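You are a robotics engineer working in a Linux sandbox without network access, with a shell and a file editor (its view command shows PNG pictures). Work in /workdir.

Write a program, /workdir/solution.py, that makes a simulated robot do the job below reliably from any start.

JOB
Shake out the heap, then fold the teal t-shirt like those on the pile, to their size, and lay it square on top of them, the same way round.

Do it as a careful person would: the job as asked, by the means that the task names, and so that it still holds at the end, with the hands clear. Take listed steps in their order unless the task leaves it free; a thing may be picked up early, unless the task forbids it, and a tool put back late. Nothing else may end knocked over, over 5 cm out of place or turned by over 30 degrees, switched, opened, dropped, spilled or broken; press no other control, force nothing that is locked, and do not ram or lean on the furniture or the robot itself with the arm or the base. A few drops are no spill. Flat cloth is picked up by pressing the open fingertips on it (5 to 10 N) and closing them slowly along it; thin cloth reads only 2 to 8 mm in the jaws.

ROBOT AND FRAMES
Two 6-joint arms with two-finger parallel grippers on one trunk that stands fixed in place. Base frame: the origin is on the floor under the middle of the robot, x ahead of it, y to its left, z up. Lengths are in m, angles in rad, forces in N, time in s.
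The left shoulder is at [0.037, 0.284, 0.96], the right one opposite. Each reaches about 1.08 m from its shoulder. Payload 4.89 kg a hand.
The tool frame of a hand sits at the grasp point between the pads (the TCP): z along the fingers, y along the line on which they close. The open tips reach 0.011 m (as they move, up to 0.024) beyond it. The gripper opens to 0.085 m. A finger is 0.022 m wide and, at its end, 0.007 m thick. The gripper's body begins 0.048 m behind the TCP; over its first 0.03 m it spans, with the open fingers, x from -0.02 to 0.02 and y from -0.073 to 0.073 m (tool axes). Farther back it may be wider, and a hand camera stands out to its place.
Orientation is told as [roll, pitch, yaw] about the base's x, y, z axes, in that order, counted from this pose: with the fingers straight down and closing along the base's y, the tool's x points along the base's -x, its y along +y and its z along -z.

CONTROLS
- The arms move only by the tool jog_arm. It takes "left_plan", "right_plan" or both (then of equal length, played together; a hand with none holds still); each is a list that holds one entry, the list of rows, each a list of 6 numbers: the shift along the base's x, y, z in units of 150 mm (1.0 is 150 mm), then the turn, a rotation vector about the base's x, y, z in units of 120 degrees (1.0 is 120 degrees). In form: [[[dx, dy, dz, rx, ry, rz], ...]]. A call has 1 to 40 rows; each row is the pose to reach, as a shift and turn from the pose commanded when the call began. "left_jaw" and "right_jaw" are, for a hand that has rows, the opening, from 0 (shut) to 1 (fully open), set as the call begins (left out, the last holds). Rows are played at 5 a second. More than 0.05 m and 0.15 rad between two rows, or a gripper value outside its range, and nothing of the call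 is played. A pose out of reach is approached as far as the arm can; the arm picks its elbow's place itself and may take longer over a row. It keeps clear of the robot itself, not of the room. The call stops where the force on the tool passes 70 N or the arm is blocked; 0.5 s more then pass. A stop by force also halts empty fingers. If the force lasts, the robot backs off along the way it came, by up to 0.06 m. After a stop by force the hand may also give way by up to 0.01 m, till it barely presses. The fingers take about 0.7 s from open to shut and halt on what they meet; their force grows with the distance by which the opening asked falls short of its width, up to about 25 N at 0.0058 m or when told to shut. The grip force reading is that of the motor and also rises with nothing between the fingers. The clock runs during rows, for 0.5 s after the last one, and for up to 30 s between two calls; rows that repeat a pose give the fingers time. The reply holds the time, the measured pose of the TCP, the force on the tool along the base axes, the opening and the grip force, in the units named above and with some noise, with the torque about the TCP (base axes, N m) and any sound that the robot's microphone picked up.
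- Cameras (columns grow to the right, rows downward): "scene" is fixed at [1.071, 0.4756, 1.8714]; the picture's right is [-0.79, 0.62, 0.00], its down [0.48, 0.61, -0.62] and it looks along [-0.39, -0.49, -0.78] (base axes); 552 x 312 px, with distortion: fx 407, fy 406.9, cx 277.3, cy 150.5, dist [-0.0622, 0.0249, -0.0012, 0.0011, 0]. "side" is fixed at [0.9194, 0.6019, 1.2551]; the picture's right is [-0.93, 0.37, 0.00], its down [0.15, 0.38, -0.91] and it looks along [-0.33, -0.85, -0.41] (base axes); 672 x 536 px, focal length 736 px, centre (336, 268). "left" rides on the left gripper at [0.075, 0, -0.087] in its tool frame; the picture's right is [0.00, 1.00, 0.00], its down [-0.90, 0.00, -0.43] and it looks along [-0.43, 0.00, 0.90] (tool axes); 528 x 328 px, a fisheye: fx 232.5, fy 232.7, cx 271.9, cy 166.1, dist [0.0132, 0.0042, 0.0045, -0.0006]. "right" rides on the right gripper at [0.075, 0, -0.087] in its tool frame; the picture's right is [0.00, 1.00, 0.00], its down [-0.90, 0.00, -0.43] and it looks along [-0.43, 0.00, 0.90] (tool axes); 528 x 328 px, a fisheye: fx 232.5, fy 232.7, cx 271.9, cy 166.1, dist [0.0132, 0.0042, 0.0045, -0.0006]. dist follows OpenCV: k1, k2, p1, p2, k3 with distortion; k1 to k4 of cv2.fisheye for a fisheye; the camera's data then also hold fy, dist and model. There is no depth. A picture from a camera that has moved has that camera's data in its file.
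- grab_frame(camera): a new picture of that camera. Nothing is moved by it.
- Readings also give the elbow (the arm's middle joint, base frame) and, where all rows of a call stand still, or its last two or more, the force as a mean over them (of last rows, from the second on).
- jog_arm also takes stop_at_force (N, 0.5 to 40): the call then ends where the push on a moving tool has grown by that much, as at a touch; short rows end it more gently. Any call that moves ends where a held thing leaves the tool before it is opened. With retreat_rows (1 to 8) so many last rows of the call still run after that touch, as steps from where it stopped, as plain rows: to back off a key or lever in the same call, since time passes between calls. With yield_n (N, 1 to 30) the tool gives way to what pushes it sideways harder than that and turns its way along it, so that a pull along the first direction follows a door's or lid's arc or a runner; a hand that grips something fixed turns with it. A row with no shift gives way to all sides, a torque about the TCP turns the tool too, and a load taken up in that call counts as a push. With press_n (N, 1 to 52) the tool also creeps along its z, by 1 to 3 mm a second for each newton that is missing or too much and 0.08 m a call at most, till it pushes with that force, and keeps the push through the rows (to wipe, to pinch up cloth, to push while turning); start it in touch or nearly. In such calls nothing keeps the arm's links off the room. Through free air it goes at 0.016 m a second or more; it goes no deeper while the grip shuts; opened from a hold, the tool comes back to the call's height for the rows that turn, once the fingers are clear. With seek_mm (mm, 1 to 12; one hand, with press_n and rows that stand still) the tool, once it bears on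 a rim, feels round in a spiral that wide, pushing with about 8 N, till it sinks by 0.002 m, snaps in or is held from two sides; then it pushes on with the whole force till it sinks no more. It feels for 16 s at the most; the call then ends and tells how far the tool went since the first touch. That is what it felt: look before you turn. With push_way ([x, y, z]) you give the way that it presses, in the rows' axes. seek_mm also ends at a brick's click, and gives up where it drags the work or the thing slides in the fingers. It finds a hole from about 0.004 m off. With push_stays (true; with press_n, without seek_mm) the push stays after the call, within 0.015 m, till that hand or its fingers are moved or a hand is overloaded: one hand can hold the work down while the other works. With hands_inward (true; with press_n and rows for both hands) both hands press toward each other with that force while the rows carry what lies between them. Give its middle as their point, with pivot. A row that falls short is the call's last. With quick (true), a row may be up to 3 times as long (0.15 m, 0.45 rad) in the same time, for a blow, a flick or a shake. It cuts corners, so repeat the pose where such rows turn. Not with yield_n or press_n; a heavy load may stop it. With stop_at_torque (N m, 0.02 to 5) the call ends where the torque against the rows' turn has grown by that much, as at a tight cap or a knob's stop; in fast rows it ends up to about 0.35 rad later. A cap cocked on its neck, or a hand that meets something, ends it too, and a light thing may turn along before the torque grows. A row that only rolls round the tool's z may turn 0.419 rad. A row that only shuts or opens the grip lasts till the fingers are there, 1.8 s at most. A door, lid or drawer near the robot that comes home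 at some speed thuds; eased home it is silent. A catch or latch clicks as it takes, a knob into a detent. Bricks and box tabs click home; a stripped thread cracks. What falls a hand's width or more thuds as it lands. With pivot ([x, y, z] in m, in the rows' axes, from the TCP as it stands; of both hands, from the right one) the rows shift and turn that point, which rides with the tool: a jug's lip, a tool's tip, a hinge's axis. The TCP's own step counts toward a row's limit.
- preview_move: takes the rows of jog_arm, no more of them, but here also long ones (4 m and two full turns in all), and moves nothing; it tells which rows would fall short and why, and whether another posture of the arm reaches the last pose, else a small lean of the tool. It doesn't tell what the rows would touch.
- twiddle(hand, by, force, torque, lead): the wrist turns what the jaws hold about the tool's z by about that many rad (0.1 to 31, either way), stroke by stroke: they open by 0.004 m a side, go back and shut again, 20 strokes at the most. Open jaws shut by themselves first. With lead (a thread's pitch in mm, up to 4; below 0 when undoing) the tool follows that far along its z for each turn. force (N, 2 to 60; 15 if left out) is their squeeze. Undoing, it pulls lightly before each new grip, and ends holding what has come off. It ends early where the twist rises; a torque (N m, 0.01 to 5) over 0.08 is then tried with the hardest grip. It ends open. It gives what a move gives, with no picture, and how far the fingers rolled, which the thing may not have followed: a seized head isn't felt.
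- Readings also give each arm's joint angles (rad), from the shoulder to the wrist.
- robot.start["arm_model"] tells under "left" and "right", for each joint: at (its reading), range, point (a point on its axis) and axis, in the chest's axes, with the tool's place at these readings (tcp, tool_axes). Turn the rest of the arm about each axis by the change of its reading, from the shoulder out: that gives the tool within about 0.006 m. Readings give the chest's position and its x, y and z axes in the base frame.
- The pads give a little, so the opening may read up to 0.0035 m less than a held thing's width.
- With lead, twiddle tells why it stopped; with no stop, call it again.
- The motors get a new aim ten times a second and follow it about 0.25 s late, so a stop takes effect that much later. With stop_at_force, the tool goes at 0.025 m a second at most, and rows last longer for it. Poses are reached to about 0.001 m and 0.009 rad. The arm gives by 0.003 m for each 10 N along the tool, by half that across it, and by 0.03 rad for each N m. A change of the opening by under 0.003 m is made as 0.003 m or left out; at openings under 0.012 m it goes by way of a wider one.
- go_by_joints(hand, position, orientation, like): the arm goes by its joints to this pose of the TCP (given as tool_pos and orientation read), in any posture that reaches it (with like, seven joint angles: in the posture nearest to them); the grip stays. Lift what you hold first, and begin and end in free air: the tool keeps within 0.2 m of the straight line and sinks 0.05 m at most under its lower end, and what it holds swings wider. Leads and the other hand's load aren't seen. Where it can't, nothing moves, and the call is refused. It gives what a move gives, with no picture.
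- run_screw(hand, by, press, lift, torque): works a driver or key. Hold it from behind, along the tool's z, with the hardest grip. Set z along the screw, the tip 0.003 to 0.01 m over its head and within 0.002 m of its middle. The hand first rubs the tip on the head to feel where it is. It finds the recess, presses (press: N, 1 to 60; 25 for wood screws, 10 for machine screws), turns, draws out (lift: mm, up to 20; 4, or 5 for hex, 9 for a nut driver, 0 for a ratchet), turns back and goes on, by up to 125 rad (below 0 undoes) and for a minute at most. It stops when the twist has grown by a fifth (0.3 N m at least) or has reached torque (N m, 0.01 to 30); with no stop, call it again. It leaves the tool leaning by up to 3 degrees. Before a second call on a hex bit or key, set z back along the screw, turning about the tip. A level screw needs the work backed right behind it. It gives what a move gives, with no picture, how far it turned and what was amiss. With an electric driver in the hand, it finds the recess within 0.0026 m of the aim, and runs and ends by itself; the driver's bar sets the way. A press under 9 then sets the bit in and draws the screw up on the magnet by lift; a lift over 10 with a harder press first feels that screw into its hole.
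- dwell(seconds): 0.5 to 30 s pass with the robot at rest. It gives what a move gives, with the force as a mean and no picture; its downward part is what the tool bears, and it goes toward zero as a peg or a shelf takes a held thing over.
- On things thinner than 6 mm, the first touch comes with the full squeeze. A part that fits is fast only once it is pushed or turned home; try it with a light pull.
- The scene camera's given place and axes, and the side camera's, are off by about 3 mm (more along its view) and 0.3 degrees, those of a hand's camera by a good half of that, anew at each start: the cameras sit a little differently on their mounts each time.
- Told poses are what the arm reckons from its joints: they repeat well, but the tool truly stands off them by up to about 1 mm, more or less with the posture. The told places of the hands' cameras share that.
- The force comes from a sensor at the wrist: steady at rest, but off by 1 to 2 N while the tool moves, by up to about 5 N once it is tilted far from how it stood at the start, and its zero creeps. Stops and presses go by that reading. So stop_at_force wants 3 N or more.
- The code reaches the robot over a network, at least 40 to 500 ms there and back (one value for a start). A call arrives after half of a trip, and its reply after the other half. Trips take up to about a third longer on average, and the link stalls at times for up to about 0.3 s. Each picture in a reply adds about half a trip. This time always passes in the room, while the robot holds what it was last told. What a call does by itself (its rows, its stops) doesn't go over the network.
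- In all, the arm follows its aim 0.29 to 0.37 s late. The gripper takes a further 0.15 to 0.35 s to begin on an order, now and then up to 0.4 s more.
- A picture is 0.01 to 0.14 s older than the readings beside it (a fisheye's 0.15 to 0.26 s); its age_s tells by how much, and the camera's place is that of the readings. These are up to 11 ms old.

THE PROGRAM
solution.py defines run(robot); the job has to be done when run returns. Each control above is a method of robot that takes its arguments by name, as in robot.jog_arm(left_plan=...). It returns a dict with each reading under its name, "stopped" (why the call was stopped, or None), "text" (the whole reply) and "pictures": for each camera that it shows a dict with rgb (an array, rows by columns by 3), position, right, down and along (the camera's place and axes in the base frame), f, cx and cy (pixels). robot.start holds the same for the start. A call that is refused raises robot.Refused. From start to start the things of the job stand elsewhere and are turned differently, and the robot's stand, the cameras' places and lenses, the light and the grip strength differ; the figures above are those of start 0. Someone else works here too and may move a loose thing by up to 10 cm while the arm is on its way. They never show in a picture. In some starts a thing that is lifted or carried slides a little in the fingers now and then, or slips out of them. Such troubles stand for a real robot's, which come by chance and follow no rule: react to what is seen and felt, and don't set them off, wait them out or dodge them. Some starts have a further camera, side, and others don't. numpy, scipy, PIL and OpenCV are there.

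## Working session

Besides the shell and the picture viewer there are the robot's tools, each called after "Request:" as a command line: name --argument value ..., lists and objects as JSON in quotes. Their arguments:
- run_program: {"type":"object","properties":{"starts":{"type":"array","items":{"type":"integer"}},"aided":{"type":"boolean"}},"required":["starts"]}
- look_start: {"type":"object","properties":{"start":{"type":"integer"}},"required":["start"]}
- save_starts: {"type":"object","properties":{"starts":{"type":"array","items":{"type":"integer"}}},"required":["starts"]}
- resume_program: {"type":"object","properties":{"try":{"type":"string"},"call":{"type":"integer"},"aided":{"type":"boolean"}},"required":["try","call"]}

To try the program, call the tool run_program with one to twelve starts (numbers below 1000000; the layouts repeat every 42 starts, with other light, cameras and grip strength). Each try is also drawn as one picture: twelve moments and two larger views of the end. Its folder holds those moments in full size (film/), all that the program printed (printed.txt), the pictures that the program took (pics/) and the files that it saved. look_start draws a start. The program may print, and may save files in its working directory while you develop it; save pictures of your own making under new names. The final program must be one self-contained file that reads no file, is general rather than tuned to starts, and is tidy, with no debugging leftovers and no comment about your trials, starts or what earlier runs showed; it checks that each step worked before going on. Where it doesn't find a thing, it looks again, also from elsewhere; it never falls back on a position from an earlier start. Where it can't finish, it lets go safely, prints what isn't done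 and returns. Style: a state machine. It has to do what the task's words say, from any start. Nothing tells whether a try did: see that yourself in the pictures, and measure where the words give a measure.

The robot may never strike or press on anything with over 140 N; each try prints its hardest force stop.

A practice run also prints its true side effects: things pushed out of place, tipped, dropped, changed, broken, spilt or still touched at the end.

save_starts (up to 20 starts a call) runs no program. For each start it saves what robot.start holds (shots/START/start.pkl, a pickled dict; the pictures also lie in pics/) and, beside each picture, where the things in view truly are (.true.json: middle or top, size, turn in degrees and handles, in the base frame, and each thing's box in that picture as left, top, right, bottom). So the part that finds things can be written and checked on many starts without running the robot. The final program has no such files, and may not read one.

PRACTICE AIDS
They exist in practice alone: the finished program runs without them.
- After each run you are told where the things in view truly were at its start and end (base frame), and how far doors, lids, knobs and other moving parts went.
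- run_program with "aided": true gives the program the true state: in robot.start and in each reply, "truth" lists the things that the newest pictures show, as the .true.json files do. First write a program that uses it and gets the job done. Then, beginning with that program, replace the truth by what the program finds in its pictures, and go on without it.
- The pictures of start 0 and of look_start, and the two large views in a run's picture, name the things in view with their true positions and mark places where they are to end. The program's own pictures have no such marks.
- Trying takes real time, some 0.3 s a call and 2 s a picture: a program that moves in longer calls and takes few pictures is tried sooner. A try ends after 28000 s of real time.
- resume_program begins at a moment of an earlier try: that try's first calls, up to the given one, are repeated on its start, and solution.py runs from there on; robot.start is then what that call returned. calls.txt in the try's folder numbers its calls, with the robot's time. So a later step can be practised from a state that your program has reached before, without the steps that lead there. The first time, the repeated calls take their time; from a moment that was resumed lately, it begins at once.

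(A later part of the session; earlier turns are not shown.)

```bash
cd /workdir; cat dev/eye.py; cat dev/build.py dev/sum.sh dev/rep.sh
```

```text
from scipy.ndimage import binary_fill_holes, gaussian_filter1d, maximum_filter1d

CELL, STEP = 0.002, 0.003
GRID = np.stack(np.meshgrid(np.arange(0.5, 1.3, CELL), np.arange(-0.66, 0.7, CELL), indexing="ij"), -1)

# Half the outline of the flat t-shirt: distance from its middle line, distance down from the collar.
NECK_POINT, SLEEVE_TIP, HEM_CORNER = np.array([0.052, 0.0]), np.array([0.247, 0.098]), np.array([0.157, 0.43])
# Angles at the armpit and at the tip of a sleeve that lies open, and of one doubled along its length.
SLEEVE_ANGLES = ((0.78, 1.27), (1.1, 0.55))


def spaced(line, gap):
    """Evenly spaced points on a polyline and their right-hand normals."""
    line = np.array(line, float)
    run = np.r_[0, np.cumsum(np.linalg.norm(np.diff(line, axis=0), axis=1))]
    at = np.linspace(0, run[-1], max(3, int(run[-1] / gap)) + 1)
    points = np.c_[np.interp(at, run, line[:, 0]), np.interp(at, run, line[:, 1])]
    step = np.diff(points, axis=0)
    step /= np.linalg.norm(step, axis=1, keepdims=True)
    return (points[1:] + points[:-1]) / 2, np.c_[step[:, 1], -step[:, 0]]


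def swing(a, b):
    """Angle from one level direction to another."""
    return np.arctan2(a[..., 0] * b[..., 1] - a[..., 1] * b[..., 0], (a * b).sum(-1))


def largest(mask):
    mask = cv2.morphologyEx(mask.astype(np.uint8), cv2.MORPH_OPEN, np.ones((3, 3), np.uint8))
    count, labels, stats, _ = cv2.connectedComponentsWithStats(mask, connectivity=4)
    return labels == 1 + np.argmax(stats[1:, 4]) if count > 1 else mask > 0


def area(mask):
    return mask.sum() * CELL ** 2


class View:
    """A hand camera's picture laid out on a level plane, white-balanced on the table."""

    def __init__(self, picture, height):
        ray = np.dstack([GRID, np.full(GRID.shape[:2], height)]) - picture["position"]
        x, y, z = (ray @ np.array(picture[axis]) for axis in ("right", "down", "along"))
        off = np.hypot(x, y) + 1e-9
        angle = np.arctan2(off, z)
        scale = angle * np.polyval([*picture["dist"][::-1], 1], angle ** 2) / off
        u, v = picture["f"] * x * scale + picture["cx"], picture["fy"] * y * scale + picture["cy"]
        rows, columns = picture["rgb"].shape[:2]
        self.seen = (angle < 1.05) & (u > 1) & (u < columns - 2) & (v > 1) & (v < rows - 2)
        self.clear = self.seen & (y < 0.1 * z) & (angle < 0.85)
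        rgb = cv2.GaussianBlur(picture["rgb"].astype(np.float32), (0, 0), 0.7)
        rgb = cv2.remap(rgb, u.astype(np.float32), v.astype(np.float32), cv2.INTER_LINEAR)
        near = rgb[self.clear]
        pale = near[np.ptp(near, axis=1) < 0.3 * near.max(1)]
        self.rgb = rgb / np.maximum(np.median(pale if len(pale) > 100 else near, axis=0), 1)
        r, g, b = np.moveaxis(self.rgb, -1, 0)
        self.teal = self.seen & ((g - r) > 0.11 * (g + r + 0.1)) & (g > 0.75 * b) & (g > 0.08)
        self.coloured = self.seen & (np.ptp(self.rgb, axis=-1) > 0.27 * (self.rgb.max(-1) + 0.1))


def table_edge(views):
    """How far ahead the table begins: where its plain top ends toward the robot."""
    marks = sum((v.seen & ~v.teal & (v.coloured | (v.rgb.max(-1) < 0.45))).sum(1) for v in views)
    seen = sum((v.seen & ~v.teal).sum(1) for v in views)
    off = np.flatnonzero((marks > 0.45 * seen) & (seen > 50) & (GRID[:, 0, 0] < 0.75))
    return GRID[off[-1], 0, 0] if len(off) else None


def others(view, edge):
    """What lies on the table in another colour than the shirt's."""
    return view.coloured & (cv2.dilate(view.teal.astype(np.uint8), np.ones((5, 5))) == 0) & (GRID[..., 0] > edge + 0.005)


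class Outline:
    """The shirt's silhouette, as all the given views agree on it."""

    def __init__(self, views):
        teal = np.any([v.teal for v in views], 0) & ~np.any([v.clear & ~v.teal for v in views], 0)
        self.mask = binary_fill_holes(largest(teal))
        self.area = area(self.mask)
        if not self.found():
            return
        self.cells = GRID[self.mask]
        self.centre = self.cells.mean(0)
        self.print = self.mask & ~teal & np.any([v.clear & (v.rgb[..., 0] > 0.6) for v in views], 0)
        rim = max(cv2.findContours(self.mask.astype(np.uint8), cv2.RETR_EXTERNAL, cv2.CHAIN_APPROX_NONE)[0], key=len)[:, 0]
        rim = gaussian_filter1d(GRID[rim[:, 1], rim[:, 0]], 1.3, axis=0, mode="wrap")
        if cv2.contourArea(rim.astype(np.float32), True) < 0:
            rim = rim[::-1]
        self.points, self.normals = spaced(np.vstack([rim, rim[:1]]), STEP)
        before, after = self.points - np.roll(self.points, 7, 0), np.roll(self.points, -7, 0) - self.points
        self.bend = swing(before, after)
        self.outward = np.array([unit(unit(a) - unit(b)) for a, b in zip(before, after)])
        self.corners, self.notches = (np.flatnonzero((bend >= maximum_filter1d(bend, 13, mode="wrap")) & (bend > 0.5))
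                                      for bend in (self.bend, -self.bend))

    def found(self):
        return self.area > 0.008

    def tip(self, origin, allowed):
        """The allowed point of the outline farthest from a place, and the way it points."""
        reach = np.where(allowed, np.linalg.norm(self.points - origin, axis=1) + 0.012 * self.bend, -1)
        point = self.points[np.argmax(reach)]
        return point, unit(point - self.cells[np.linalg.norm(self.cells - point, axis=1) < 0.04].mean(0))

    def run(self, start, end, sense):
        """Length of the outline between two of its points, going round in one sense."""
        return (sense * (end - start)) % len(self.points) * STEP

    def flanks(self):
        """The flanks that the outline shows, the truest first, one for each armpit."""
        best = []
        for armpit in self.notches:
            tried = [Flank(self, tip, armpit, hem, sense) for sense in (1, -1)
                     for tip in self.corners if 0.06 < self.run(tip, armpit, sense) < 0.19
                     for hem in self.corners if 0.1 < self.run(armpit, hem, sense) < 0.4]
            best += sorted(tried, key=lambda flank: flank.misfit)[:1]
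        return sorted(best, key=lambda flank: flank.misfit)


class Flank:
    """One side of the shirt on its outline: sleeve tip, armpit and hem corner."""

    def __init__(self, outline, tip, armpit, hem, sense):
        self.tip, self.armpit, self.hem = outline.points[[tip, armpit, hem]]
        self.tip_way, self.hem_way = outline.outward[[tip, hem]]
        self.outline, self.sense = outline, sense
        self.top = (tip - sense * np.arange(135)) % len(outline.points)
        sleeve, side = self.armpit - self.tip, self.hem - self.armpit
        self.side = np.linalg.norm(side)
        angles = -sense * np.array([swing(sleeve, side), swing(outline.points[self.top[30]] - self.tip, sleeve)])
        self.misfit = np.linalg.norm([
            min(0, -outline.bend[armpit] - 1.35) / 0.45,
            min(0, outline.bend[tip] - 1.2) / 0.45,
            min(0, outline.bend[hem] - 1.25) / 0.4,
            (outline.run(tip, armpit, sense) - 0.127) / 0.027,
            (np.linalg.norm(sleeve) - 0.11) / 0.02,
            (self.side - 0.25) / 0.045,
            (self.side / outline.run(armpit, hem, sense) - 1) / 0.09,
            min(np.linalg.norm(angles - usual) for usual in SLEEVE_ANGLES) / 0.33])

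    def shoulder(self, steps):
        """The point so many steps up the shoulder from the sleeve's tip, and the way it points."""
        index = self.top[steps]
        return self.outline.points[index], unit(self.tip_way + steps / 5 * self.outline.normals[index])

    def collar(self):
        """Middle of the collar, a dip between two corners; None if it does not show."""
        bend, at = self.outline.bend[self.top], np.arange(62, 108)
        clear = np.minimum(bend[at - 18], 0.8) + np.minimum(bend[at + 18], 0.8) + 0.2 * (bend[at - 18] + bend[at + 18]) - bend[at]
        best = at[np.argmax(clear)]
        return self.outline.points[self.top[[best - 18, best + 18]]].mean(0) if clear.max() > 1.1 else None


def straight_edge(outline, normal):
    """The long straight stretch of the outline facing a given way: its normal, offset and length."""
    facing = outline.points[outline.normals @ normal > 0.85]
    if len(facing) < 10:
        return normal, (outline.points @ normal).max(), 0.0
    normals = np.array([way(heading(normal) + a) for a in np.linspace(-0.3, 0.3, 61)])
    depth = normals @ facing.T
    support = np.exp(-0.5 * ((depth[:, :, None] - depth[:, None]) / 0.005) ** 2).sum(2)
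    i, j = np.unravel_index(np.argmax(support), support.shape)
    return normals[i], depth[i, j], STEP * (abs(depth[i] - depth[i, j]) < 0.01).sum()


def long_axis(outline, ahead):
    """The way that the straight sides of a folded shirt run, given roughly."""
    left, right = straight_edge(outline, across(ahead)), straight_edge(outline, -across(ahead))
    return -across(unit(left[0] * left[2] - right[0] * right[2] + 1e-6 * across(ahead)))


class Block:
    """A folded shirt as a rectangle; `ahead` points to its collar."""

    def __init__(self, outline, ahead):
        self.ahead, self.aside = ahead, across(ahead)
        self.along, self.off = outline.cells @ self.ahead, outline.cells @ self.aside
        self.back, self.front = np.percentile(self.along, [0.3, 99.97])
        self.length = self.front - self.back
        slices = np.linspace(self.back + 0.03, self.front - 0.04, 9)
        self.sides = np.array([self.sides_at(s) for s in slices])
        self.right, self.left = np.median(self.sides, axis=0)
        self.width, self.middle = self.left - self.right, (self.left + self.right) / 2
        self.bulge = max(self.off.max() - self.left, self.right - self.off.min())
        self.fill = outline.area / max(self.length * self.width, 1e-6)

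    def at(self, along, off):
        return along * self.ahead + off * self.aside

    def sides_at(self, along):
        gap = abs(self.along - along)
        off = self.off[gap <= max(0.006, gap.min())]
        return off.min(), off.max()

    def back_at(self, off):
        gap = abs(self.off - off)
        return self.along[gap <= max(0.006, gap.min())].min()


class Pile:
    """The top shirt of the pile: its middle, the way its collar points, its size."""

    def __init__(self, view, edge):
        stack = largest(others(view, edge))
        self.found = area(stack) > 0.015
        if not self.found:
            return
        shade = view.rgb / (view.rgb.sum(-1, keepdims=True) + 0.05)
        depth = cv2.distanceTransform(binary_fill_holes(stack).astype(np.uint8), cv2.DIST_L2, 3)
        colour = np.median(shade[depth > 0.6 * depth.max()], axis=0)
        alike = np.linalg.norm(shade - colour, axis=-1) < 0.5 * np.linalg.norm(colour - 1 / 3)
        top = binary_fill_holes(largest(alike & stack))
        self.cells = GRID[top]
        self.found = area(top) > 0.012
        if not self.found:
            return
        self.whole = bool(view.clear[cv2.dilate(top.astype(np.uint8), np.ones((5, 5))) > 0].all())
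        mean = self.cells.mean(0)
        turns = np.linspace(0, math.pi, 360, endpoint=False)
        depths = (self.cells[::3] - mean) @ np.array([np.cos(turns), np.sin(turns)])
        sizes = np.ptp(np.percentile(depths, [1, 99], axis=0), axis=0)
        self.collar = way(turns[np.argmin(np.where(sizes > np.roll(sizes, 180), sizes * np.roll(sizes, 180), np.inf))])
        axes = np.array([self.collar, across(self.collar)])
        spans = np.percentile((self.cells - mean) @ axes.T, [0.05, 99.95], axis=0)
        self.length, self.width = spans[1] - spans[0] + 0.006
        self.centre = mean + spans.mean(0) @ axes
        light = np.log(view.rgb.sum(-1) + 0.05).astype(np.float32)
        seams = np.maximum(cv2.GaussianBlur(light, (0, 0), 4) - cv2.GaussianBlur(light, (0, 0), 1), 0)[top]
        along, aside = (self.cells - self.centre) @ self.collar, (self.cells - self.centre) @ across(self.collar)
        zone = (abs(aside) < 0.28 * self.width) & (abs(along) > 0.15 * self.length) & (abs(along) < 0.42 * self.length)
        self.collar = self.collar * math.copysign(1, np.sum(seams[zone] ** 2 * np.sign(along[zone])))


class Laid:
    """The folded shirt on the pile, measured against it."""

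    def __init__(self, view, shirt, pile):
        self.shirt, self.pile = shirt, pile
        self.block = Block(shirt, pile.collar)
        self.own = own = Block(shirt, long_axis(shirt, pile.collar))
        along, off = GRID @ own.ahead, GRID @ own.aside
        plain = cv2.erode((shirt.mask & view.teal).astype(np.uint8), np.ones((5, 5))) > cv2.dilate(shirt.print.astype(np.uint8), np.ones((9, 9)))
        weight, light = plain.astype(np.float32), np.log(view.rgb.sum(-1) + 0.02).astype(np.float32)
        wide, fine = (cv2.GaussianBlur(light * weight, (0, 0), s) / (cv2.GaussianBlur(weight, (0, 0), s) + 1e-6) for s in (5, 1))
        chest = plain & (along > own.back + 0.018) & (along < own.front - 0.062) & (abs(off - own.middle) < own.width / 2 - 0.015)
        self.shade = np.maximum(wide - fine, 0) * chest
        self.crease = np.percentile(self.shade[chest], 99) if chest.sum() > 200 else math.inf

    def corner_tug(self, end, side, width, least=0.0):
        """Where to press, and how far to draw, to bring a corner onto the pile's."""
        block, centre = self.block, self.pile.centre
        rim = block.sides_at(block.front - 0.06 if end > 0 else block.back + 0.045)[side > 0]
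        off = rim - INSET * side
        edge = block.front if end > 0 else block.back_at(off)
        short = (block.length + self.pile.length) / 4 - end * (edge - centre @ block.ahead)
        narrow = max(block.width, width) / 2 - side * (rim - centre @ block.aside)
        return (block.at(edge - 0.058 if end > 0 else edge + 0.021, off),
                block.at(end * np.clip(1.15 * short, least, 0.022), side * np.clip(1.15 * narrow, 0, 0.02)))

    def crease_tugs(self):
        """A tug on either side of the deepest crease, away from it."""
        own = self.own
        spot = GRID.reshape(-1, 2)[np.argmax(cv2.GaussianBlur(self.shade ** 2, (0, 0), 3))]
        near = np.linalg.norm(GRID - spot, axis=-1) < 0.025
        normal = np.linalg.eigh(np.cov(GRID[near].T, aweights=self.shade[near] ** 2 + 1e-9))[1][:, 0]
        tugs = []
        for out in sorted((normal, -normal), key=lambda out: out @ (self.shirt.centre - self.pile.centre)):
            place = spot + 0.05 * out
            tugs.append((own.at(np.clip(place @ own.ahead, own.back + 0.022, own.front - 0.055),
                                np.clip(place @ own.aside, own.right + 0.026, own.left - 0.026)), 0.014 * out))
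        return tugs

    def faults(self):
        """In what the shirt is not yet like those under it."""
        own, pile, shirt = self.own, self.pile, self.shirt
        offsets = (shirt.cells - pile.centre) @ np.array([pile.collar, across(pile.collar)]).T
        edges = np.percentile(offsets, [0.05, 99.95], axis=0) * [[-1], [1]] - np.array([pile.length, pile.width]) / 2
        fold = [own.back_at(off) for off in np.linspace(own.right + 0.02, own.left - 0.02, 9)]
        emblem = GRID[shirt.print].mean(0) if area(shirt.print) > 0.003 else None
        log("placed", edges.ravel(), own.length, own.width, "bulge", own.bulge, "fill", own.fill, "yaw", swing(pile.collar, own.ahead), "fold", np.ptp(fold), "sides", np.ptp(own.sides, axis=0).max(), "crease", self.crease)
        checks = {
            "its edges are off the pile's": abs(edges).max() > 0.018,
            "its size is not the pile's": not -0.012 < own.length - pile.length < 0.025 or abs(own.width - pile.width) > 0.018,
            "it is not square": abs(swing(pile.collar, own.ahead)) > 0.09 or max(np.ptp(fold), *np.ptp(own.sides, axis=0)) > 0.021,
            "something sticks out": own.bulge > 0.012,
            "it is creased": self.crease > 0.125,
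            "its front is not in the middle on top": emblem is None or abs(emblem @ own.aside - own.middle) > 0.018
            or emblem @ own.ahead > own.back + own.length / 2}
        return [fault for fault, found in checks.items() if found]
import sys,pickle,glob,re
ids={}
for f in glob.glob('shots/*/start.pkl'):
    s=pickle.load(open(f,'rb')); ids[(s['left_tool_pos'][0],s['right_tool_pos'][0])]=int(f.split('/')[1])
src=''.join(open(f'dev/{n}.py').read()+'\n' for n in sys.argv[1:])
if 'START_IDS' in src: src=f'START_IDS={ids}\n'+src
open('solution.py','w').write(src)
for d in $(ls -dv runs/$1_*); do echo "== ${d#runs/} $(grep '^  #' $d/log.txt | tail -1 | cut -d' ' -f3-5) stops=$(grep -c STOP $d/log.txt) astray=$(grep -c ASTRAY $d/log.txt)"; grep -E '^(STATE|SETBACK|[A-Za-z]*(Error|Up))' $d/log.txt | sed 's/STATE //;s/\.[0-9]*$//;s/SETBACK /!/' | grep -v '^inspect' | tr '\n' ';' | sed 's/string_out/SO/g;s/hang_by_side/HS/g;s/spread/SP/g;s/fold_near_side/NEAR/g;s/fold_in_half/HALF/g;s/put_down/PD/g'; echo; done
for d in $(ls -dv runs/$1_*); do echo "== ${d#runs/} $(grep -m1 '^{' $d/log.txt | tr -d "' " | cut -c1-170)"; grep -E '^(hem grip|fold grip|packet|regrip|faults|strip)' $d/log.txt | sed 's/ \[[ 0-9-].*//' | cut -c1-110 | tr '\n' ';'; echo; grep '^placed' $d/log.txt | sed -n '1p;$p' | sed 's/placed//;s/  */ /g;s/0\.0/.0/g'; done
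```

Request:
run_program --starts '[44,46,49,55,58,59,62,67,75,81,82,83]' --aided true

```text
start 44: the program ran to its end; ended at 745 s after 307 calls; force stops 0; side effects: none; picture: runs/015_start44/film.png
truly, at the start (base frame, m): teal t-shirt middle [0.796, -0.017, 0.77], its own corners (two of the hem, then the upper outer ends) [[0.725, -0.025, 0.742], [0.78, -0.018, 0.741], [0.832, -0.119, 0.741], [0.736, 0.058, 0.741]], the middle of its top edge [0.883, -0.044, 0.744], 20% lying open; folded orange t-shirt middle [0.905, -0.29, 0.771], turned -99.0 degrees; folded blue t-shirt middle [0.915, -0.292, 0.75], turned -102.0 degrees
truly, at the end (base frame, m): teal t-shirt middle [0.884, -0.29, 0.797], its own corners (two of the hem, then the upper outer ends) [[0.971, -0.267, 0.802], [0.951, -0.354, 0.788], [0.892, -0.26, 0.795], [0.914, -0.352, 0.802]], the middle of its top edge [0.996, -0.309, 0.785], 26% lying open

start 46: the program ran to its end; ended at 347 s after 167 calls; force stops 0; side effects: none; picture: runs/015_start46/film.png
truly, at the start (base frame, m): teal t-shirt middle [0.796, -0.017, 0.77], its own corners (two of the hem, then the upper outer ends) [[0.725, -0.025, 0.742], [0.78, -0.019, 0.741], [0.832, -0.119, 0.741], [0.736, 0.058, 0.741]], the middle of its top edge [0.883, -0.044, 0.744], 20% lying open; folded orange t-shirt middle [0.861, -0.288, 0.771], turned -55.0 degrees; folded blue t-shirt middle [0.865, -0.282, 0.75], turned -58.0 degrees
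truly, at the end (base frame, m): teal t-shirt middle [0.846, -0.295, 0.793], its own corners (two of the hem, then the upper outer ends) [[0.898, -0.19, 0.787], [0.964, -0.273, 0.789], [0.841, -0.235, 0.791], [0.898, -0.324, 0.794]], the middle of its top edge [0.932, -0.225, 0.783], 28% lying open

start 49: the program ran to its end; ended at 331 s after 146 calls; force stops 0; side effects: none; picture: runs/015_start49/film.png
truly, at the start (base frame, m): teal t-shirt middle [0.796, -0.017, 0.77], its own corners (two of the hem, then the upper outer ends) [[0.725, -0.025, 0.742], [0.78, -0.018, 0.741], [0.832, -0.119, 0.741], [0.736, 0.058, 0.741]], the middle of its top edge [0.883, -0.044, 0.744], 20% lying open
truly, at the end (base frame, m): teal t-shirt middle [0.961, -0.321, 0.795], its own corners (two of the hem, then the upper outer ends) [[1.038, -0.242, 0.791], [1.053, -0.295, 0.789], [0.972, -0.261, 0.791], [0.998, -0.3, 0.801]], the middle of its top edge [1.052, -0.281, 0.784], 26% lying open

start 55: the program ran to its end; ended at 303 s after 158 calls; force stops 0; side effects: none; picture: runs/015_start55/film.png
truly, at the start (base frame, m): teal t-shirt middle [0.778, -0.042, 0.77], its own corners (two of the hem, then the upper outer ends) [[0.849, -0.034, 0.742], [0.794, -0.041, 0.741], [0.742, 0.059, 0.741], [0.838, -0.118, 0.741]], the middle of its top edge [0.691, -0.016, 0.744], 20% lying open; folded orange t-shirt middle [0.875, -0.39, 0.771], turned -69.0 degrees
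truly, at the end (base frame, m): teal t-shirt middle [0.855, -0.397, 0.794], its own corners (two of the hem, then the upper outer ends) [[0.934, -0.326, 0.797], [0.941, -0.403, 0.791], [0.872, -0.337, 0.795], [0.902, -0.439, 0.794]], the middle of its top edge [0.964, -0.347, 0.783], 28% lying open

start 58: the program ran to its end; ended at 331 s after 152 calls; force stops 0; side effects: none; picture: runs/015_start58/film.png
truly, at the start (base frame, m): teal t-shirt middle [0.778, -0.042, 0.77], its own corners (two of the hem, then the upper outer ends) [[0.849, -0.034, 0.742], [0.794, -0.041, 0.741], [0.742, 0.059, 0.741], [0.838, -0.118, 0.741]], the middle of its top edge [0.691, -0.016, 0.744], 20% lying open; folded orange t-shirt middle [0.842, -0.399, 0.771], turned -74.0 degrees; folded blue t-shirt middle [0.851, -0.387, 0.75], turned -77.0 degrees
truly, at the end (base frame, m): teal t-shirt middle [0.822, -0.406, 0.794], its own corners (two of the hem, then the upper outer ends) [[0.912, -0.349, 0.793], [0.921, -0.398, 0.795], [0.834, -0.346, 0.796], [0.859, -0.443, 0.794]], the middle of its top edge [0.929, -0.378, 0.783], 26% lying open

start 59: the program ran to its end; ended at 438 s after 206 calls; force stops 0; side effects: none; picture: runs/015_start59/film.png
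truly, at the start (base frame, m): teal t-shirt middle [0.796, -0.017, 0.77], its own corners (two of the hem, then the upper outer ends) [[0.725, -0.025, 0.742], [0.78, -0.019, 0.741], [0.832, -0.119, 0.741], [0.736, 0.058, 0.741]], the middle of its top edge [0.883, -0.044, 0.744], 20% lying open; folded orange t-shirt middle [0.889, -0.401, 0.771], turned -67.0 degrees; folded blue t-shirt middle [0.897, -0.394, 0.75], turned -70.0 degrees
truly, at the end (base frame, m): teal t-shirt middle [0.88, -0.409, 0.797], its own corners (two of the hem, then the upper outer ends) [[0.973, -0.335, 0.788], [0.982, -0.414, 0.791], [0.885, -0.343, 0.805], [0.932, -0.439, 0.796]], the middle of its top edge [0.984, -0.378, 0.788], 26% lying open

start 62: the program ran to its end; ended at 407 s after 175 calls; force stops 0; side effects: none; picture: runs/015_start62/film.png
truly, at the start (base frame, m): teal t-shirt middle [0.796, -0.017, 0.77], its own corners (two of the hem, then the upper outer ends) [[0.725, -0.025, 0.742], [0.78, -0.018, 0.741], [0.832, -0.119, 0.741], [0.736, 0.058, 0.741]], the middle of its top edge [0.883, -0.044, 0.744], 20% lying open
truly, at the end (base frame, m): teal t-shirt middle [0.909, -0.36, 0.794], its own corners (two of the hem, then the upper outer ends) [[0.993, -0.284, 0.796], [1.018, -0.363, 0.788], [0.916, -0.3, 0.796], [0.947, -0.399, 0.798]], the middle of its top edge [1.011, -0.316, 0.783], 26% lying open

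start 67: the program ran to its end; ended at 261 s after 122 calls; force stops 0; side effects: none; picture: runs/015_start67/film.png
truly, at the start (base frame, m): teal t-shirt middle [0.778, -0.043, 0.77], its own corners (two of the hem, then the upper outer ends) [[0.849, -0.035, 0.742], [0.794, -0.041, 0.741], [0.742, 0.059, 0.741], [0.838, -0.118, 0.741]], the middle of its top edge [0.691, -0.016, 0.744], 20% lying open
truly, at the end (base frame, m): teal t-shirt middle [0.967, -0.355, 0.799], its own corners (two of the hem, then the upper outer ends) [[1.033, -0.295, 0.793], [1.049, -0.369, 0.804], [0.98, -0.291, 0.802], [1.011, -0.385, 0.803]], the middle of its top edge [1.073, -0.296, 0.798], 27% lying open

start 75: the program ran to its end; ended at 362 s after 161 calls; force stops 0; side effects: none; picture: runs/015_start75/film.png
truly, at the start (base frame, m): teal t-shirt middle [0.778, -0.042, 0.77], its own corners (two of the hem, then the upper outer ends) [[0.849, -0.034, 0.742], [0.794, -0.041, 0.741], [0.742, 0.059, 0.741], [0.838, -0.118, 0.741]], the middle of its top edge [0.691, -0.016, 0.744], 20% lying open
truly, at the end (base frame, m): teal t-shirt middle [0.761, -0.431, 0.794], its own corners (two of the hem, then the upper outer ends) [[0.863, -0.345, 0.803], [0.842, -0.48, 0.787], [0.775, -0.416, 0.795], [0.784, -0.482, 0.798]], the middle of its top edge [0.877, -0.439, 0.792], 28% lying open

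start 81: the program ran to its end; ended at 291 s after 155 calls; force stops 0; side effects: none; picture: runs/015_start81/film.png
truly, at the start (base frame, m): teal t-shirt middle [0.778, -0.043, 0.77], its own corners (two of the hem, then the upper outer ends) [[0.849, -0.035, 0.742], [0.794, -0.041, 0.741], [0.742, 0.059, 0.741], [0.838, -0.118, 0.741]], the middle of its top edge [0.691, -0.016, 0.744], 20% lying open; folded orange t-shirt middle [0.771, -0.414, 0.771], turned -84.0 degrees; folded blue t-shirt middle [0.783, -0.406, 0.75], turned -87.0 degrees
truly, at the end (base frame, m): teal t-shirt middle [0.761, -0.412, 0.796], its own corners (two of the hem, then the upper outer ends) [[0.853, -0.373, 0.788], [0.863, -0.456, 0.786], [0.767, -0.373, 0.791], [0.803, -0.471, 0.802]], the middle of its top edge [0.873, -0.419, 0.783], 27% lying open

start 82: the program ran to its end; ended at 457 s after 191 calls; force stops 0; side effects: none; picture: runs/015_start82/film.png
truly, at the start (base frame, m): teal t-shirt middle [0.796, -0.017, 0.77], its own corners (two of the hem, then the upper outer ends) [[0.725, -0.025, 0.742], [0.78, -0.019, 0.741], [0.832, -0.119, 0.741], [0.736, 0.058, 0.741]], the middle of its top edge [0.883, -0.044, 0.744], 20% lying open
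truly, at the end (base frame, m): teal t-shirt middle [0.873, -0.296, 0.795], its own corners (two of the hem, then the upper outer ends) [[0.972, -0.22, 0.789], [0.99, -0.32, 0.794], [0.881, -0.237, 0.797], [0.908, -0.326, 0.798]], the middle of its top edge [0.979, -0.293, 0.79], 26% lying open

start 83: the program ran to its end; ended at 979 s after 436 calls; force stops 0; side effects: child tee is still touched; picture: runs/015_start83/film.png
truly, at the start (base frame, m): teal t-shirt middle [0.778, -0.043, 0.77], its own corners (two of the hem, then the upper outer ends) [[0.849, -0.035, 0.742], [0.794, -0.041, 0.741], [0.742, 0.059, 0.741], [0.838, -0.118, 0.741]], the middle of its top edge [0.691, -0.016, 0.744], 20% lying open; folded orange t-shirt middle [0.889, -0.318, 0.771], turned -87.0 degrees; folded blue t-shirt middle [0.9, -0.312, 0.75], turned -89.0 degrees
truly, at the end (base frame, m): teal t-shirt middle [0.784, 0.332, 0.757], its own corners (two of the hem, then the upper outer ends) [[0.763, 0.098, 0.742], [0.738, 0.152, 0.752], [0.786, 0.396, 0.776], [0.765, 0.308, 0.741]], the middle of its top edge [0.843, 0.503, 0.75], 41% lying open; tea towel middle [1.197, 0.527, 0.766], its own corners [[1.321, 0.544, 0.741], [1.209, 0.561, 0.741], [1.074, 0.492, 0.741], [1.13, 0.594, 0.742]], 17% lying open; folded blue t-shirt middle [0.883, -0.314, 0.75], turned -94.0 degrees; folded orange t-shirt middle [0.873, -0.316, 0.771], turned -91.0 degrees
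```

```bash
cd /workdir; bash dev/sum.sh 015; bash dev/rep.sh 015
```

```text
== 015_start44 #306 t=744.2 real=4105 stops=4 astray=6
survey 0;SO 38;SP 63;SO 87;SP 108;HS 137;HS 165;HS 194;HS 222;SO 256;SP 277;HS 305;SO 333;SP 356;HS 382;HS 412;HS 439;HS 466;SO 493;SP 515;HS 542;fold_side 568;fold_side 587;HALF 604;place 627;place 652;verify 683;tidy 687;verify 703;tidy 706;verify 715;
== 015_start46 #165 t=345.8 real=2536 stops=2 astray=7
survey 0;SO 33;SP 53;HS 79;SO 109;SP 132;HS 160;fold_side 188;fold_side 207;HALF 224;place 243;verify 274;tidy 277;verify 293;tidy 296;verify 312;tidy 315;verify 331;tidy 334;verify 343;
== 015_start49 #145 t=330.1 real=2648 stops=2 astray=7
survey 0;SO 32;SP 54;HS 82;SO 112;SP 133;HS 161;fold_side 189;fold_side 210;HALF 226;place 249;verify 281;tidy 284;verify 301;
== 015_start55 #157 t=302.6 real=2180 stops=0 astray=5
survey 0;SO 32;SP 73;HS 98;fold_side 125;fold_side 142;HALF 158;place 179;verify 211;tidy 215;verify 229;tidy 232;verify 247;tidy 249;verify 264;tidy 267;verify 275;
== 015_start58 #151 t=330.9 real=2709 stops=1 astray=7
survey 0;SO 39;SP 83;HS 110;fold_side 138;fold_side 158;HALF 175;place 197;place 219;verify 255;tidy 259;verify 276;tidy 279;verify 288;tidy 291;verify 300;
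== 015_start59 #204 t=437.1 real=2910 stops=2 astray=7
survey 0;SO 35;SP 59;!the shirt left the fingers;PD 71;SO 81;SP 100;HS 127;SO 156;SP 177;HS 202;HS 229;fold_side 254;fold_side 273;HALF 289;place 307;place 328;place 348;verify 380;tidy 384;verify 400;tidy 403;verify 412;tidy 414;verify 423;tidy 425;verify 434;
== 015_start62 #174 t=406.6 real=2999 stops=2 astray=7
survey 0;SO 37;SP 60;HS 87;SO 118;SP 140;HS 167;HS 194;HS 221;fold_side 246;fold_side 266;HALF 283;place 307;verify 341;tidy 345;verify 363;tidy 366;verify 376;
== 015_start67 #120 t=260.8 real=1871 stops=0 astray=6
survey 0;SO 35;SP 76;HS 102;fold_side 129;fold_side 148;HALF 163;place 182;place 202;verify 237;tidy 241;verify 258;
== 015_start75 #160 t=361.7 real=2496 stops=1 astray=5
survey 0;SO 38;SP 61;HS 92;HS 121;fold_side 148;fold_side 167;HALF 186;place 211;verify 250;tidy 254;verify 273;tidy 276;verify 294;tidy 297;verify 316;tidy 319;verify 329;
== 015_start81 #153 t=290.8 real=2000 stops=1 astray=5
survey 0;SO 34;SP 58;HS 86;fold_side 114;fold_side 133;HALF 149;place 168;verify 200;tidy 203;verify 219;tidy 221;verify 230;tidy 233;verify 241;tidy 244;verify 259;tidy 262;verify 270;tidy 273;verify 288;
== 015_start82 #189 t=456.0 real=3006 stops=2 astray=5
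survey 0;SO 39;SP 88;HS 115;SO 146;SP 168;HS 196;HS 224;fold_side 249;HS 270;fold_side 297;fold_side 318;HALF 335;place 359;verify 396;tidy 400;verify 419;tidy 422;verify 432;tidy 435;verify 453;
== 015_start83 #436 t=978.8 real=5003 stops=12 astray=11
survey 0;SO 34;SP 75;HS 102;HS 128;HS 154;fold_side 179;fold_side 198;HALF 213;place 232;verify 262;tidy 266;verify 281;tidy 284;verify 291;tidy 294;verify 302;tidy 304;verify 312;tidy 315;verify 323;tidy 325;verify 333;take_off 336;PD 347;SO 358;SP 378;SO 403;SP 423;SO 449;SP 468;SO 496;SP 516;SO 543;SP 563;SO 589;SP 609;SO 635;SP 654;SO 679;SP 698;SO 726;SP 746;SO 772;SP 793;SO 818;SP 838;SO 862;SP 882;SO 907;SP 929;SO 953;SP 974;TimeoutError: real time;
== 015_start44 {HEM_DEEP:0.018,HEM_OPEN:0.06}
strip 0.426 0.168 0.004 0.985;hem grip 8.0 5.3;packet 0.21 0.172 0.002 0.965;fold grip 6.7 0.0;regrip 0.207 0.17 0.001;fold grip 8.4 0.0;faults [];
 [-0. -.004 -0. -.005] 0.216 0.172 bulge .008 fill 0.908 yaw .033 fold .021 sides .013 crease 0.16179052
 [ .006 -.003 -.002 -.007] 0.224 0.172 bulge .004 fill 0.929 yaw .002 fold .01 sides .01 crease .05873891
== 015_start46 {}
strip 0.424 0.171 0.005 0.993;hem grip 4.8 4.1;packet 0.207 0.176 0.002 0.971;fold grip 7.8 0.39;faults [];
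 [-.011 -.006 .01 .003] 0.221 0.18 bulge .004 fill 0.929 yaw .005 fold .014 sides .007 crease 0.197744
 [ .005 -.004 .001 .007] 0.229 0.185 bulge .003 fill 0.937 yaw -.01 fold .011 sides .005 crease 0.10838297
== 015_start49 {}
strip 0.428 0.169 0.006 0.989;hem grip 4.0 5.7;packet 0.207 0.178 0.002 0.958;fold grip 8.4 0.24;faults [];
 [-.015 -.01 .005 -.001] 0.209 0.174 bulge .002 fill 0.928 yaw -.001 fold .01 sides .008 crease 0.11918337
 [ .003 -.003 -.006 -.001] 0.217 0.175 bulge .004 fill 0.95 yaw -.02 fold .008 sides .007 crease .08470954
== 015_start55 {}
strip 0.424 0.172 0.003 0.994;hem grip 6.8 6.1;packet 0.215 0.176 0.002 0.955;fold grip 8.0 0.48;faults [];
 [-.004 -.005 .005 .005] 0.22 0.18 bulge .007 fill 0.935 yaw -.049 fold .009 sides .011 crease 0.119263306
 [ .01 -.004 .001 .004] 0.232 0.183 bulge .002 fill 0.951 yaw .01 fold .011 sides .007 crease .09381325
== 015_start58 {HEM_DEEP:0.018,HEM_OPEN:0.06}
strip 0.421 0.175 0.003 0.986;hem grip 6.7 7.5;packet 0.21 0.178 0.002 0.966;fold grip 6.7 0.42;regrip 0.208 0.178 0.002;fold grip 8.7 0.39;faults [];
 [ 0. .003 -.004 .001] 0.215 0.167 bulge .015 fill 0.962 yaw -.04 fold .004 sides .025 crease .092438236
 [ .007 -.005 -.004 .004] 0.224 0.176 bulge .007 fill 0.943 yaw -.05 fold .006 sides .014 crease .071908385
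== 015_start59 {}
strip 0.423 0.175 0.003 0.986;hem grip 5.1 3.6;packet 0.21 0.178 0.001 0.969;fold grip 4.0 0.6;regrip 0.209 0.176 0.002;fold grip 6.8 0.54;regrip 0.209 0.177 0.001;fold grip 8.0 0.6;faults [];
 [-.024 .003 .018 .003] 0.216 0.172 bulge .009 fill 0.925 yaw -0.113 fold .016 sides .013 crease 0.13371664
 [.001 .008 .003 .004] 0.221 0.185 bulge .004 fill 0.926 yaw -.045 fold .009 sides .014 crease .083089516
== 015_start62 {HEM_DEEP:0.018,HEM_OPEN:0.06}
strip 0.426 0.175 0.004 0.99;hem grip 4.8 6.4;packet 0.206 0.184 0.002 0.974;fold grip 7.2 0.33;faults [];
 [-.014 -.007 .011 .006] 0.215 0.173 bulge .007 fill 0.949 yaw .064 fold .008 sides .007 crease .06881569
 [ .003 -.003 0. -.003] 0.222 0.177 bulge .003 fill 0.944 yaw .014 fold .008 sides .006 crease .069902346
== 015_start67 {}
strip 0.421 0.171 0.002 0.983;hem grip 4.5 4.5;packet 0.217 0.174 0.002 0.946;fold grip 5.1 0.54;regrip 0.211 0.172 0.002;fold grip 7.7 0.54;faults [];
 [-.023 -0. .02 .003] 0.216 0.166 bulge .013 fill 0.942 yaw -.013 fold .007 sides .026 crease 0.18078871
 [ .001 -.006 .003 .003] 0.224 0.178 bulge .005 fill 0.939 yaw -.046 fold .011 sides .012 crease .067408256
== 015_start75 {}
strip 0.421 0.17 0.003 0.984;hem grip 5.2 4.8;packet 0.21 0.178 0.003 0.95;fold grip 7.6 0.18;faults [];
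 [-.015 .004 .007 .001] 0.21 0.187 bulge .001 fill 0.956 yaw .005 fold .008 sides .005 crease 0.248376
 [.001 .005 .005 .007] 0.224 0.188 bulge .006 fill 0.96 yaw -.01 fold .008 sides .009 crease .08038971
== 015_start81 {}
strip 0.427 0.173 0.005 0.993;hem grip 4.7 6.5;packet 0.209 0.178 0.003 0.968;fold grip 8.8 0.18;faults [];
 [-.013 -.006 .003 -.001] 0.208 0.164 bulge .01 fill 0.944 yaw .031 fold .012 sides .017 crease 0.14286925
 [ .003 -.004 .006 -.002] 0.225 0.176 bulge .002 fill 0.94 yaw -.015 fold .011 sides .004 crease .071261026
== 015_start82 {HEM_DEEP:0.018,HEM_OPEN:0.06}
strip 0.435 0.176 0.004 0.985;hem grip 6.1 7.2;packet 0.214 0.182 0.002 0.961;fold grip 8.0 0.0;faults [];
 [-.01 .007 -.001 -.006] 0.213 0.181 bulge .003 fill 0.936 yaw -.05 fold .01 sides .004 crease .09436531
 [ .002 .006 -.005 -.003] 0.22 0.185 bulge .002 fill 0.947 yaw -.05 fold .009 sides .004 crease .081542194
== 015_start83 {HEM_DEEP:0.018,HEM_OPEN:0.06}
strip 0.425 0.167 0.003 0.987;hem grip 5.2 6.0;packet 0.203 0.172 0.002 0.965;fold grip 7.6 0.0;faults ['it is not square'];
 [-.017 .005 .01 -.02 ] 0.21 0.16 bulge .007 fill 0.957 yaw -.02 fold .008 sides .011 crease 0.10639188
 [ .003 .001 -.007 .001] 0.214 0.177 bulge .001 fill 0.945 yaw -0.101 fold .009 sides .008 crease .06992072
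```

```bash
cd /workdir; cat dev/ins.py dev/ends2.py; grep -v '^  #' runs/015_start83/log.txt | sed -n '1,400p' | grep -v '^  snap' | cut -c1-200 | sed -n '1,130p'
```

```text
exec(open('dev/tv.py').read())
def ins(run,starts,cols=6,pat='left_inspect',skip=1,maxn=99,out='view/t.png'):
    ims=[]
    for i in starts:
        fs=sorted(glob.glob(f'runs/{run}_start{i}/snap_*{pat}*'))[skip:skip+maxn]
        # state before
        log=open(f'runs/{run}_start{i}/log.txt').read().split('\n'); prev={}; st=''
        for l in log:
            if l.startswith('STATE') and 'inspect' not in l: st=l.split()[1]
            if l.startswith('  snap'): prev[int(l.split()[1])]=st
        for f in fs:
            im=showfit(f); n=int(re.search(r'snap_(\d+)',f)[1]); cv2.putText(im,prev[n],(3,im.shape[0]-4),0,0.5,(255,255,255),1); ims.append(im)
    save(out,mont(ims,cols))
if __name__=='__main__': ins(sys.argv[1],sys.argv[2].split(','),int(sys.argv[3]) if len(sys.argv)>3 else 5)
exec(open('dev/xs.py').read().split("rows=[]")[0])
def line(d):
    fs=sorted(glob.glob(d+'/snap_*')); g=lambda p:[f for f in fs if p in f]; ims=[]
    for f in g('left_fold_in')[-1:]:
        t=truth(L(f)); y=t['centre'][1] if t else 0.1; ims.append(lab(draw(f,(0.90,0.58,y-0.14,y+0.14),0.001,0.76)[0],L(f)))
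    v=g('right_verify'); v=v if len(v)<=4 else v[:3]+v[-1:]
    for f in v: ims.append(endview(f,d))
    ims+=[ims[-1]*0]*(4-len(v))
    for f in g('side_end')[-1:]: ims.append(crop(f,d,320,0.17))
    return np.hstack([cv2.copyMakeBorder(i[:320],0,max(0,320-i.shape[0]),0,2,0) for i in ims]) if ims else None
rows=[r for i in sys.argv[2].split(',') if (r:=line(f'runs/{sys.argv[1]}_start{i}')) is not None]
W=max(r.shape[1] for r in rows); save(sys.argv[3],np.vstack([cv2.copyMakeBorder(r,0,0,0,W-r.shape[1],0) for r in rows]))
{'HEM_DEEP': 0.018, 'HEM_OPEN': 0.06}
STATE survey 0.0
survey 0.741 0.779 [ 0.884 -0.323] 4.0 0.218 0.185 0.053
STATE inspect 31.2
inspect 0.047 0.026 0.0 []
STATE string_out 34.3
line [0.819 0.15 ] [ 0.16  -0.987] 0.37
line [0.759 0.046] [ 0.108 -0.994] 0.476
STATE spread 75.8
hung 0.472 0.516
STATE inspect 98.5
inspect 0.047 0.089 5.04 [0.544 0.239]
STATE hang_by_side 102.0
hung 0.316 0.333
flat lay 0.848 left [0.247 0.098] [1.064 0.239 0.768] [ 0.989 -0.085  0.761]
STATE inspect 124.1
inspect 0.125 0.115 0.0 [0.648 0.227 1.069 0.212]
flat? [ 0.39  -0.947  0.229  0.154  0.149  0.245  0.239]
STATE hang_by_side 128.5
hung 0.29 0.333
flat lay 0.848 left [0.247 0.098] [1.064 0.239 0.768] [ 0.987 -0.085  0.766]
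STATE inspect 150.6
inspect 0.125 0.141 53.48 [0.393 0.256 0.613 0.241]
STATE hang_by_side 154.9
hung 0.319 0.333
flat lay 0.848 left [0.247 0.098] [1.064 0.239 0.767] [ 0.987 -0.085  0.766]
STATE inspect 175.3
inspect 0.125 0.144 0.0 [0.633 0.26  0.719 0.255]
flat? [ 0.427 -1.     0.299  0.17   0.16   0.245  0.243]
STATE fold_side 179.8
fold_side [-1.    -0.012] left 0.136 0.048
STATE inspect 194.3
inspect 0.125 0.105 0.0 [0.641 0.255]
half folded? len neck armpit hem size [0.417 0.079 0.242 0.229 0.434]
STATE fold_side 198.4
fold_side [1.   0.02] left 0.122 0.039
strip 0.425 0.167 0.003 0.987 [0.162 0.166 0.168 0.168 0.166 0.166 0.166 0.168 0.17 ]
STATE fold_in_half 213.4
hem grip 5.2 6.0
packet 0.203 0.172 0.002 0.965 [0.174 0.174 0.172 0.174 0.172 0.172 0.17  0.168 0.168]
STATE place 232.2
fold grip 7.6 0.0 [0.746 0.126 0.747]
watch (array([-0.008,  0.001]), np.float64(0.22247814200358038), np.float64(0.18404618651321142), 0.0)


STATE verify 262.9

placed [-0.017  0.005  0.01  -0.02 ] 0.21 0.16 bulge 0.007 fill 0.957 yaw -0.02 fold 0.008 sides 0.011 crease 0.10639188
STATE tidy 266.4
tug [-0.068  0.031] [-0.02   0.019] True
tug [-0.067 -0.059] [-0.022  0.   ] True
STATE verify 281.5

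placed [ 0.011  0.004 -0.015 -0.006] 0.215 0.167 bulge 0.004 fill 0.959 yaw -0.114 fold 0.01 sides 0.008 crease 0.07733371
STATE tidy 284.0
tug [0.037 0.034] [0.015 0.016] True
STATE verify 291.9

placed [ 0.007  0.001 -0.009  0.001] 0.212 0.172 bulge 0.006 fill 0.969 yaw -0.094 fold 0.008 sides 0.01 crease 0.062307473
STATE tidy 294.6
tug [0.043 0.038] [0.008 0.012] True
STATE verify 302.2

placed [ 0.006  0.001 -0.008  0.001] 0.214 0.173 bulge 0.005 fill 0.96 yaw -0.088 fold 0.006 sides 0.009 crease 0.064953774
STATE tidy 304.9
tug [0.044 0.04 ] [0.008 0.011] True
STATE verify 312.6

placed [ 0.005  0.001 -0.007  0.001] 0.215 0.173 bulge 0.005 fill 0.958 yaw -0.094 fold 0.008 sides 0.009 crease 0.06596788
STATE tidy 315.3
tug [0.045 0.039] [0.007 0.011] True
STATE verify 323.0

placed [ 0.004  0.001 -0.007  0.001] 0.214 0.176 bulge 0.002 fill 0.95 yaw -0.095 fold 0.008 sides 0.009 crease 0.068946555
STATE tidy 325.7
tug [0.046 0.041] [0.006 0.009] True
STATE verify 333.4

placed [ 0.003  0.001 -0.007  0.001] 0.214 0.177 bulge 0.001 fill 0.945 yaw -0.101 fold 0.009 sides 0.008 crease 0.06992072
faults ['it is not square']
STATE take_off 336.2
STATE put_down 347.1
STATE inspect 355.9
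inspect 0.125 0.029 38.84 []
STATE string_out 358.6
line [0.773 0.098] [ 0.125 -0.992] 0.423
STATE spread 378.3
hung 0.419 0.455
STATE inspect 400.2
inspect 0.043 0.083 0.0 []
STATE string_out 403.7
line [0.888 0.108] [ 0.588 -0.809] 0.42
STATE spread 423.2
hung 0.417 0.477
STATE inspect 445.8
inspect 0.045 0.085 0.0 []
STATE string_out 449.2
line [0.857 0.09 ] [ 0.424 -0.906] 0.433
STATE spread 468.6
hung 0.429 0.461
STATE inspect 492.8
inspect 0.045 0.078 0.0 []
STATE string_out 496.2
line [0.872 0.087] [ 0.488 -0.873] 0.438
STATE spread 516.4
hung 0.434 0.453
STATE inspect 540.4
inspect 0.045 0.078 0.0 []
STATE string_out 543.8
line [0.869 0.085] [ 0.504 -0.864] 0.439
STATE spread 563.7
hung 0.435 0.457
STATE inspect 586.2
inspect 0.045 0.082 0.0 []
STATE string_out 589.6
line [0.799 0.112] [-0.046 -0.999] 0.408
STATE spread 609.7
hung 0.405 0.44
STATE inspect 632.0
inspect 0.045 0.078 0.0 []
STATE string_out 635.4
line [0.842 0.091] [ 0.547 -0.837] 0.43
STATE spread 654.8
hung 0.427 0.458
STATE inspect 675.8
inspect 0.043 0.077 0.0 []
STATE string_out 679.2
line [0.861 0.09 ] [ 0.398 -0.917] 0.433
STATE spread 698.9
hung 0.428 0.448
```

View /workdir/runs/015_start83/film.png

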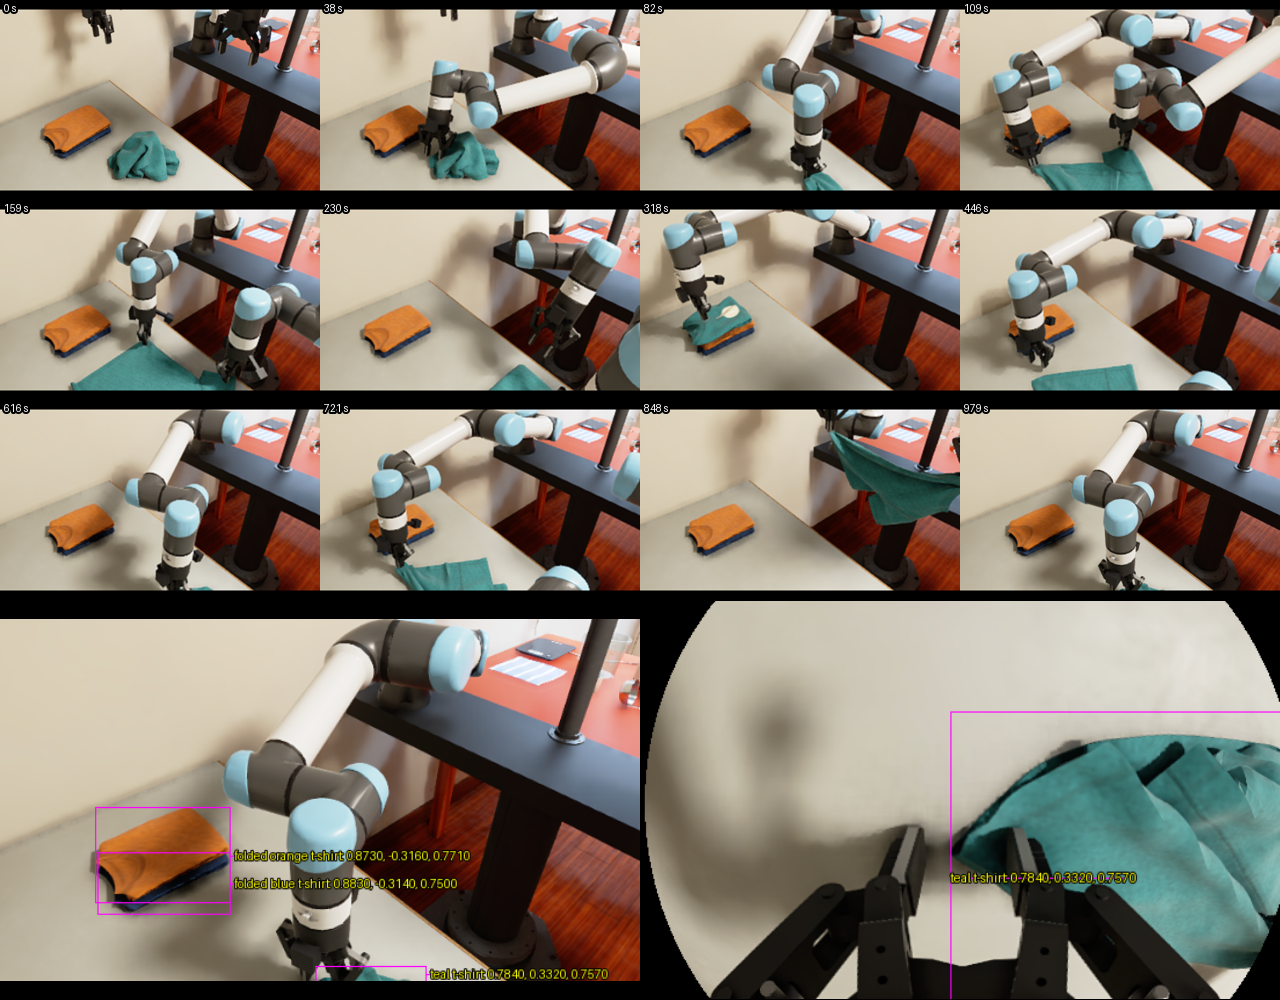

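```bash
cd /workdir; cat > dev/pm.py <<'E'
import sys,glob,pickle,re,numpy as np
for s in sys.argv[2].split(','):
    last=None; out=[]
    for f in sorted(glob.glob(f'runs/{sys.argv[1]}_start{s}/snap_*')):
        p=pickle.load(open(f,'rb'))
        for x in p.get('truth') or []:
            if 'orange' in x['name']:
                c=(tuple(np.round(x.get('centre',x.get('middle')),3)[:2]),x.get('turn_deg',x.get('turn',x.get('yaw_deg'))))
                if c!=last: out.append(f"{f.split('snap_')[1][:-4]} t={p['t']:.0f} {c[0][0]:.3f},{c[0][1]:.3f} {c[1]}"); last=c
    print(s,' | '.join(out))
E
python3 - <<'E'
import pickle,glob
f=sorted(glob.glob('/workdir/runs/015_start83/snap_*place*'))[0]
print(pickle.load(open(f,'rb'))['truth'])
E
python3 dev/pm.py 015 44,46,49,55,58,59,62,67,75,81,82,83; python3 dev/ins.py 015 83 6
```

```text
[{'name': 'teal t-shirt', 'centre': [0.741, 0.197, 0.752], 'corners': [[0.655, 0.302, 0.746], [0.656, 0.096, 0.752], [0.832, 0.108, 0.756], [0.83, 0.292, 0.75]], 'top_z': 0.779, 'own_corners': [[0.774, 0.307, 0.746], [0.678, 0.3, 0.749], [0.801, 0.214, 0.752], [0.685, 0.216, 0.751]], 'lies_open': 0.26, 'neck': [0.734, 0.304, 0.742]}]
44 051_left_place t=674 0.905,-0.290 None
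46 023_left_place t=265 0.861,-0.288 None
49 024_left_place t=272 0.977,-0.318 None
55 020_left_place t=202 0.875,-0.390 None
58 023_left_place t=245 0.842,-0.399 None
59 035_left_place t=371 0.889,-0.401 None
62 028_left_place t=331 0.926,-0.358 None
67 023_left_place t=227 0.980,-0.351 None
75 021_left_place t=239 0.773,-0.426 None
81 019_left_place t=191 0.771,-0.414 None
82 030_left_place t=385 0.887,-0.290 None
83 023_left_place t=254 0.889,-0.318 None
```

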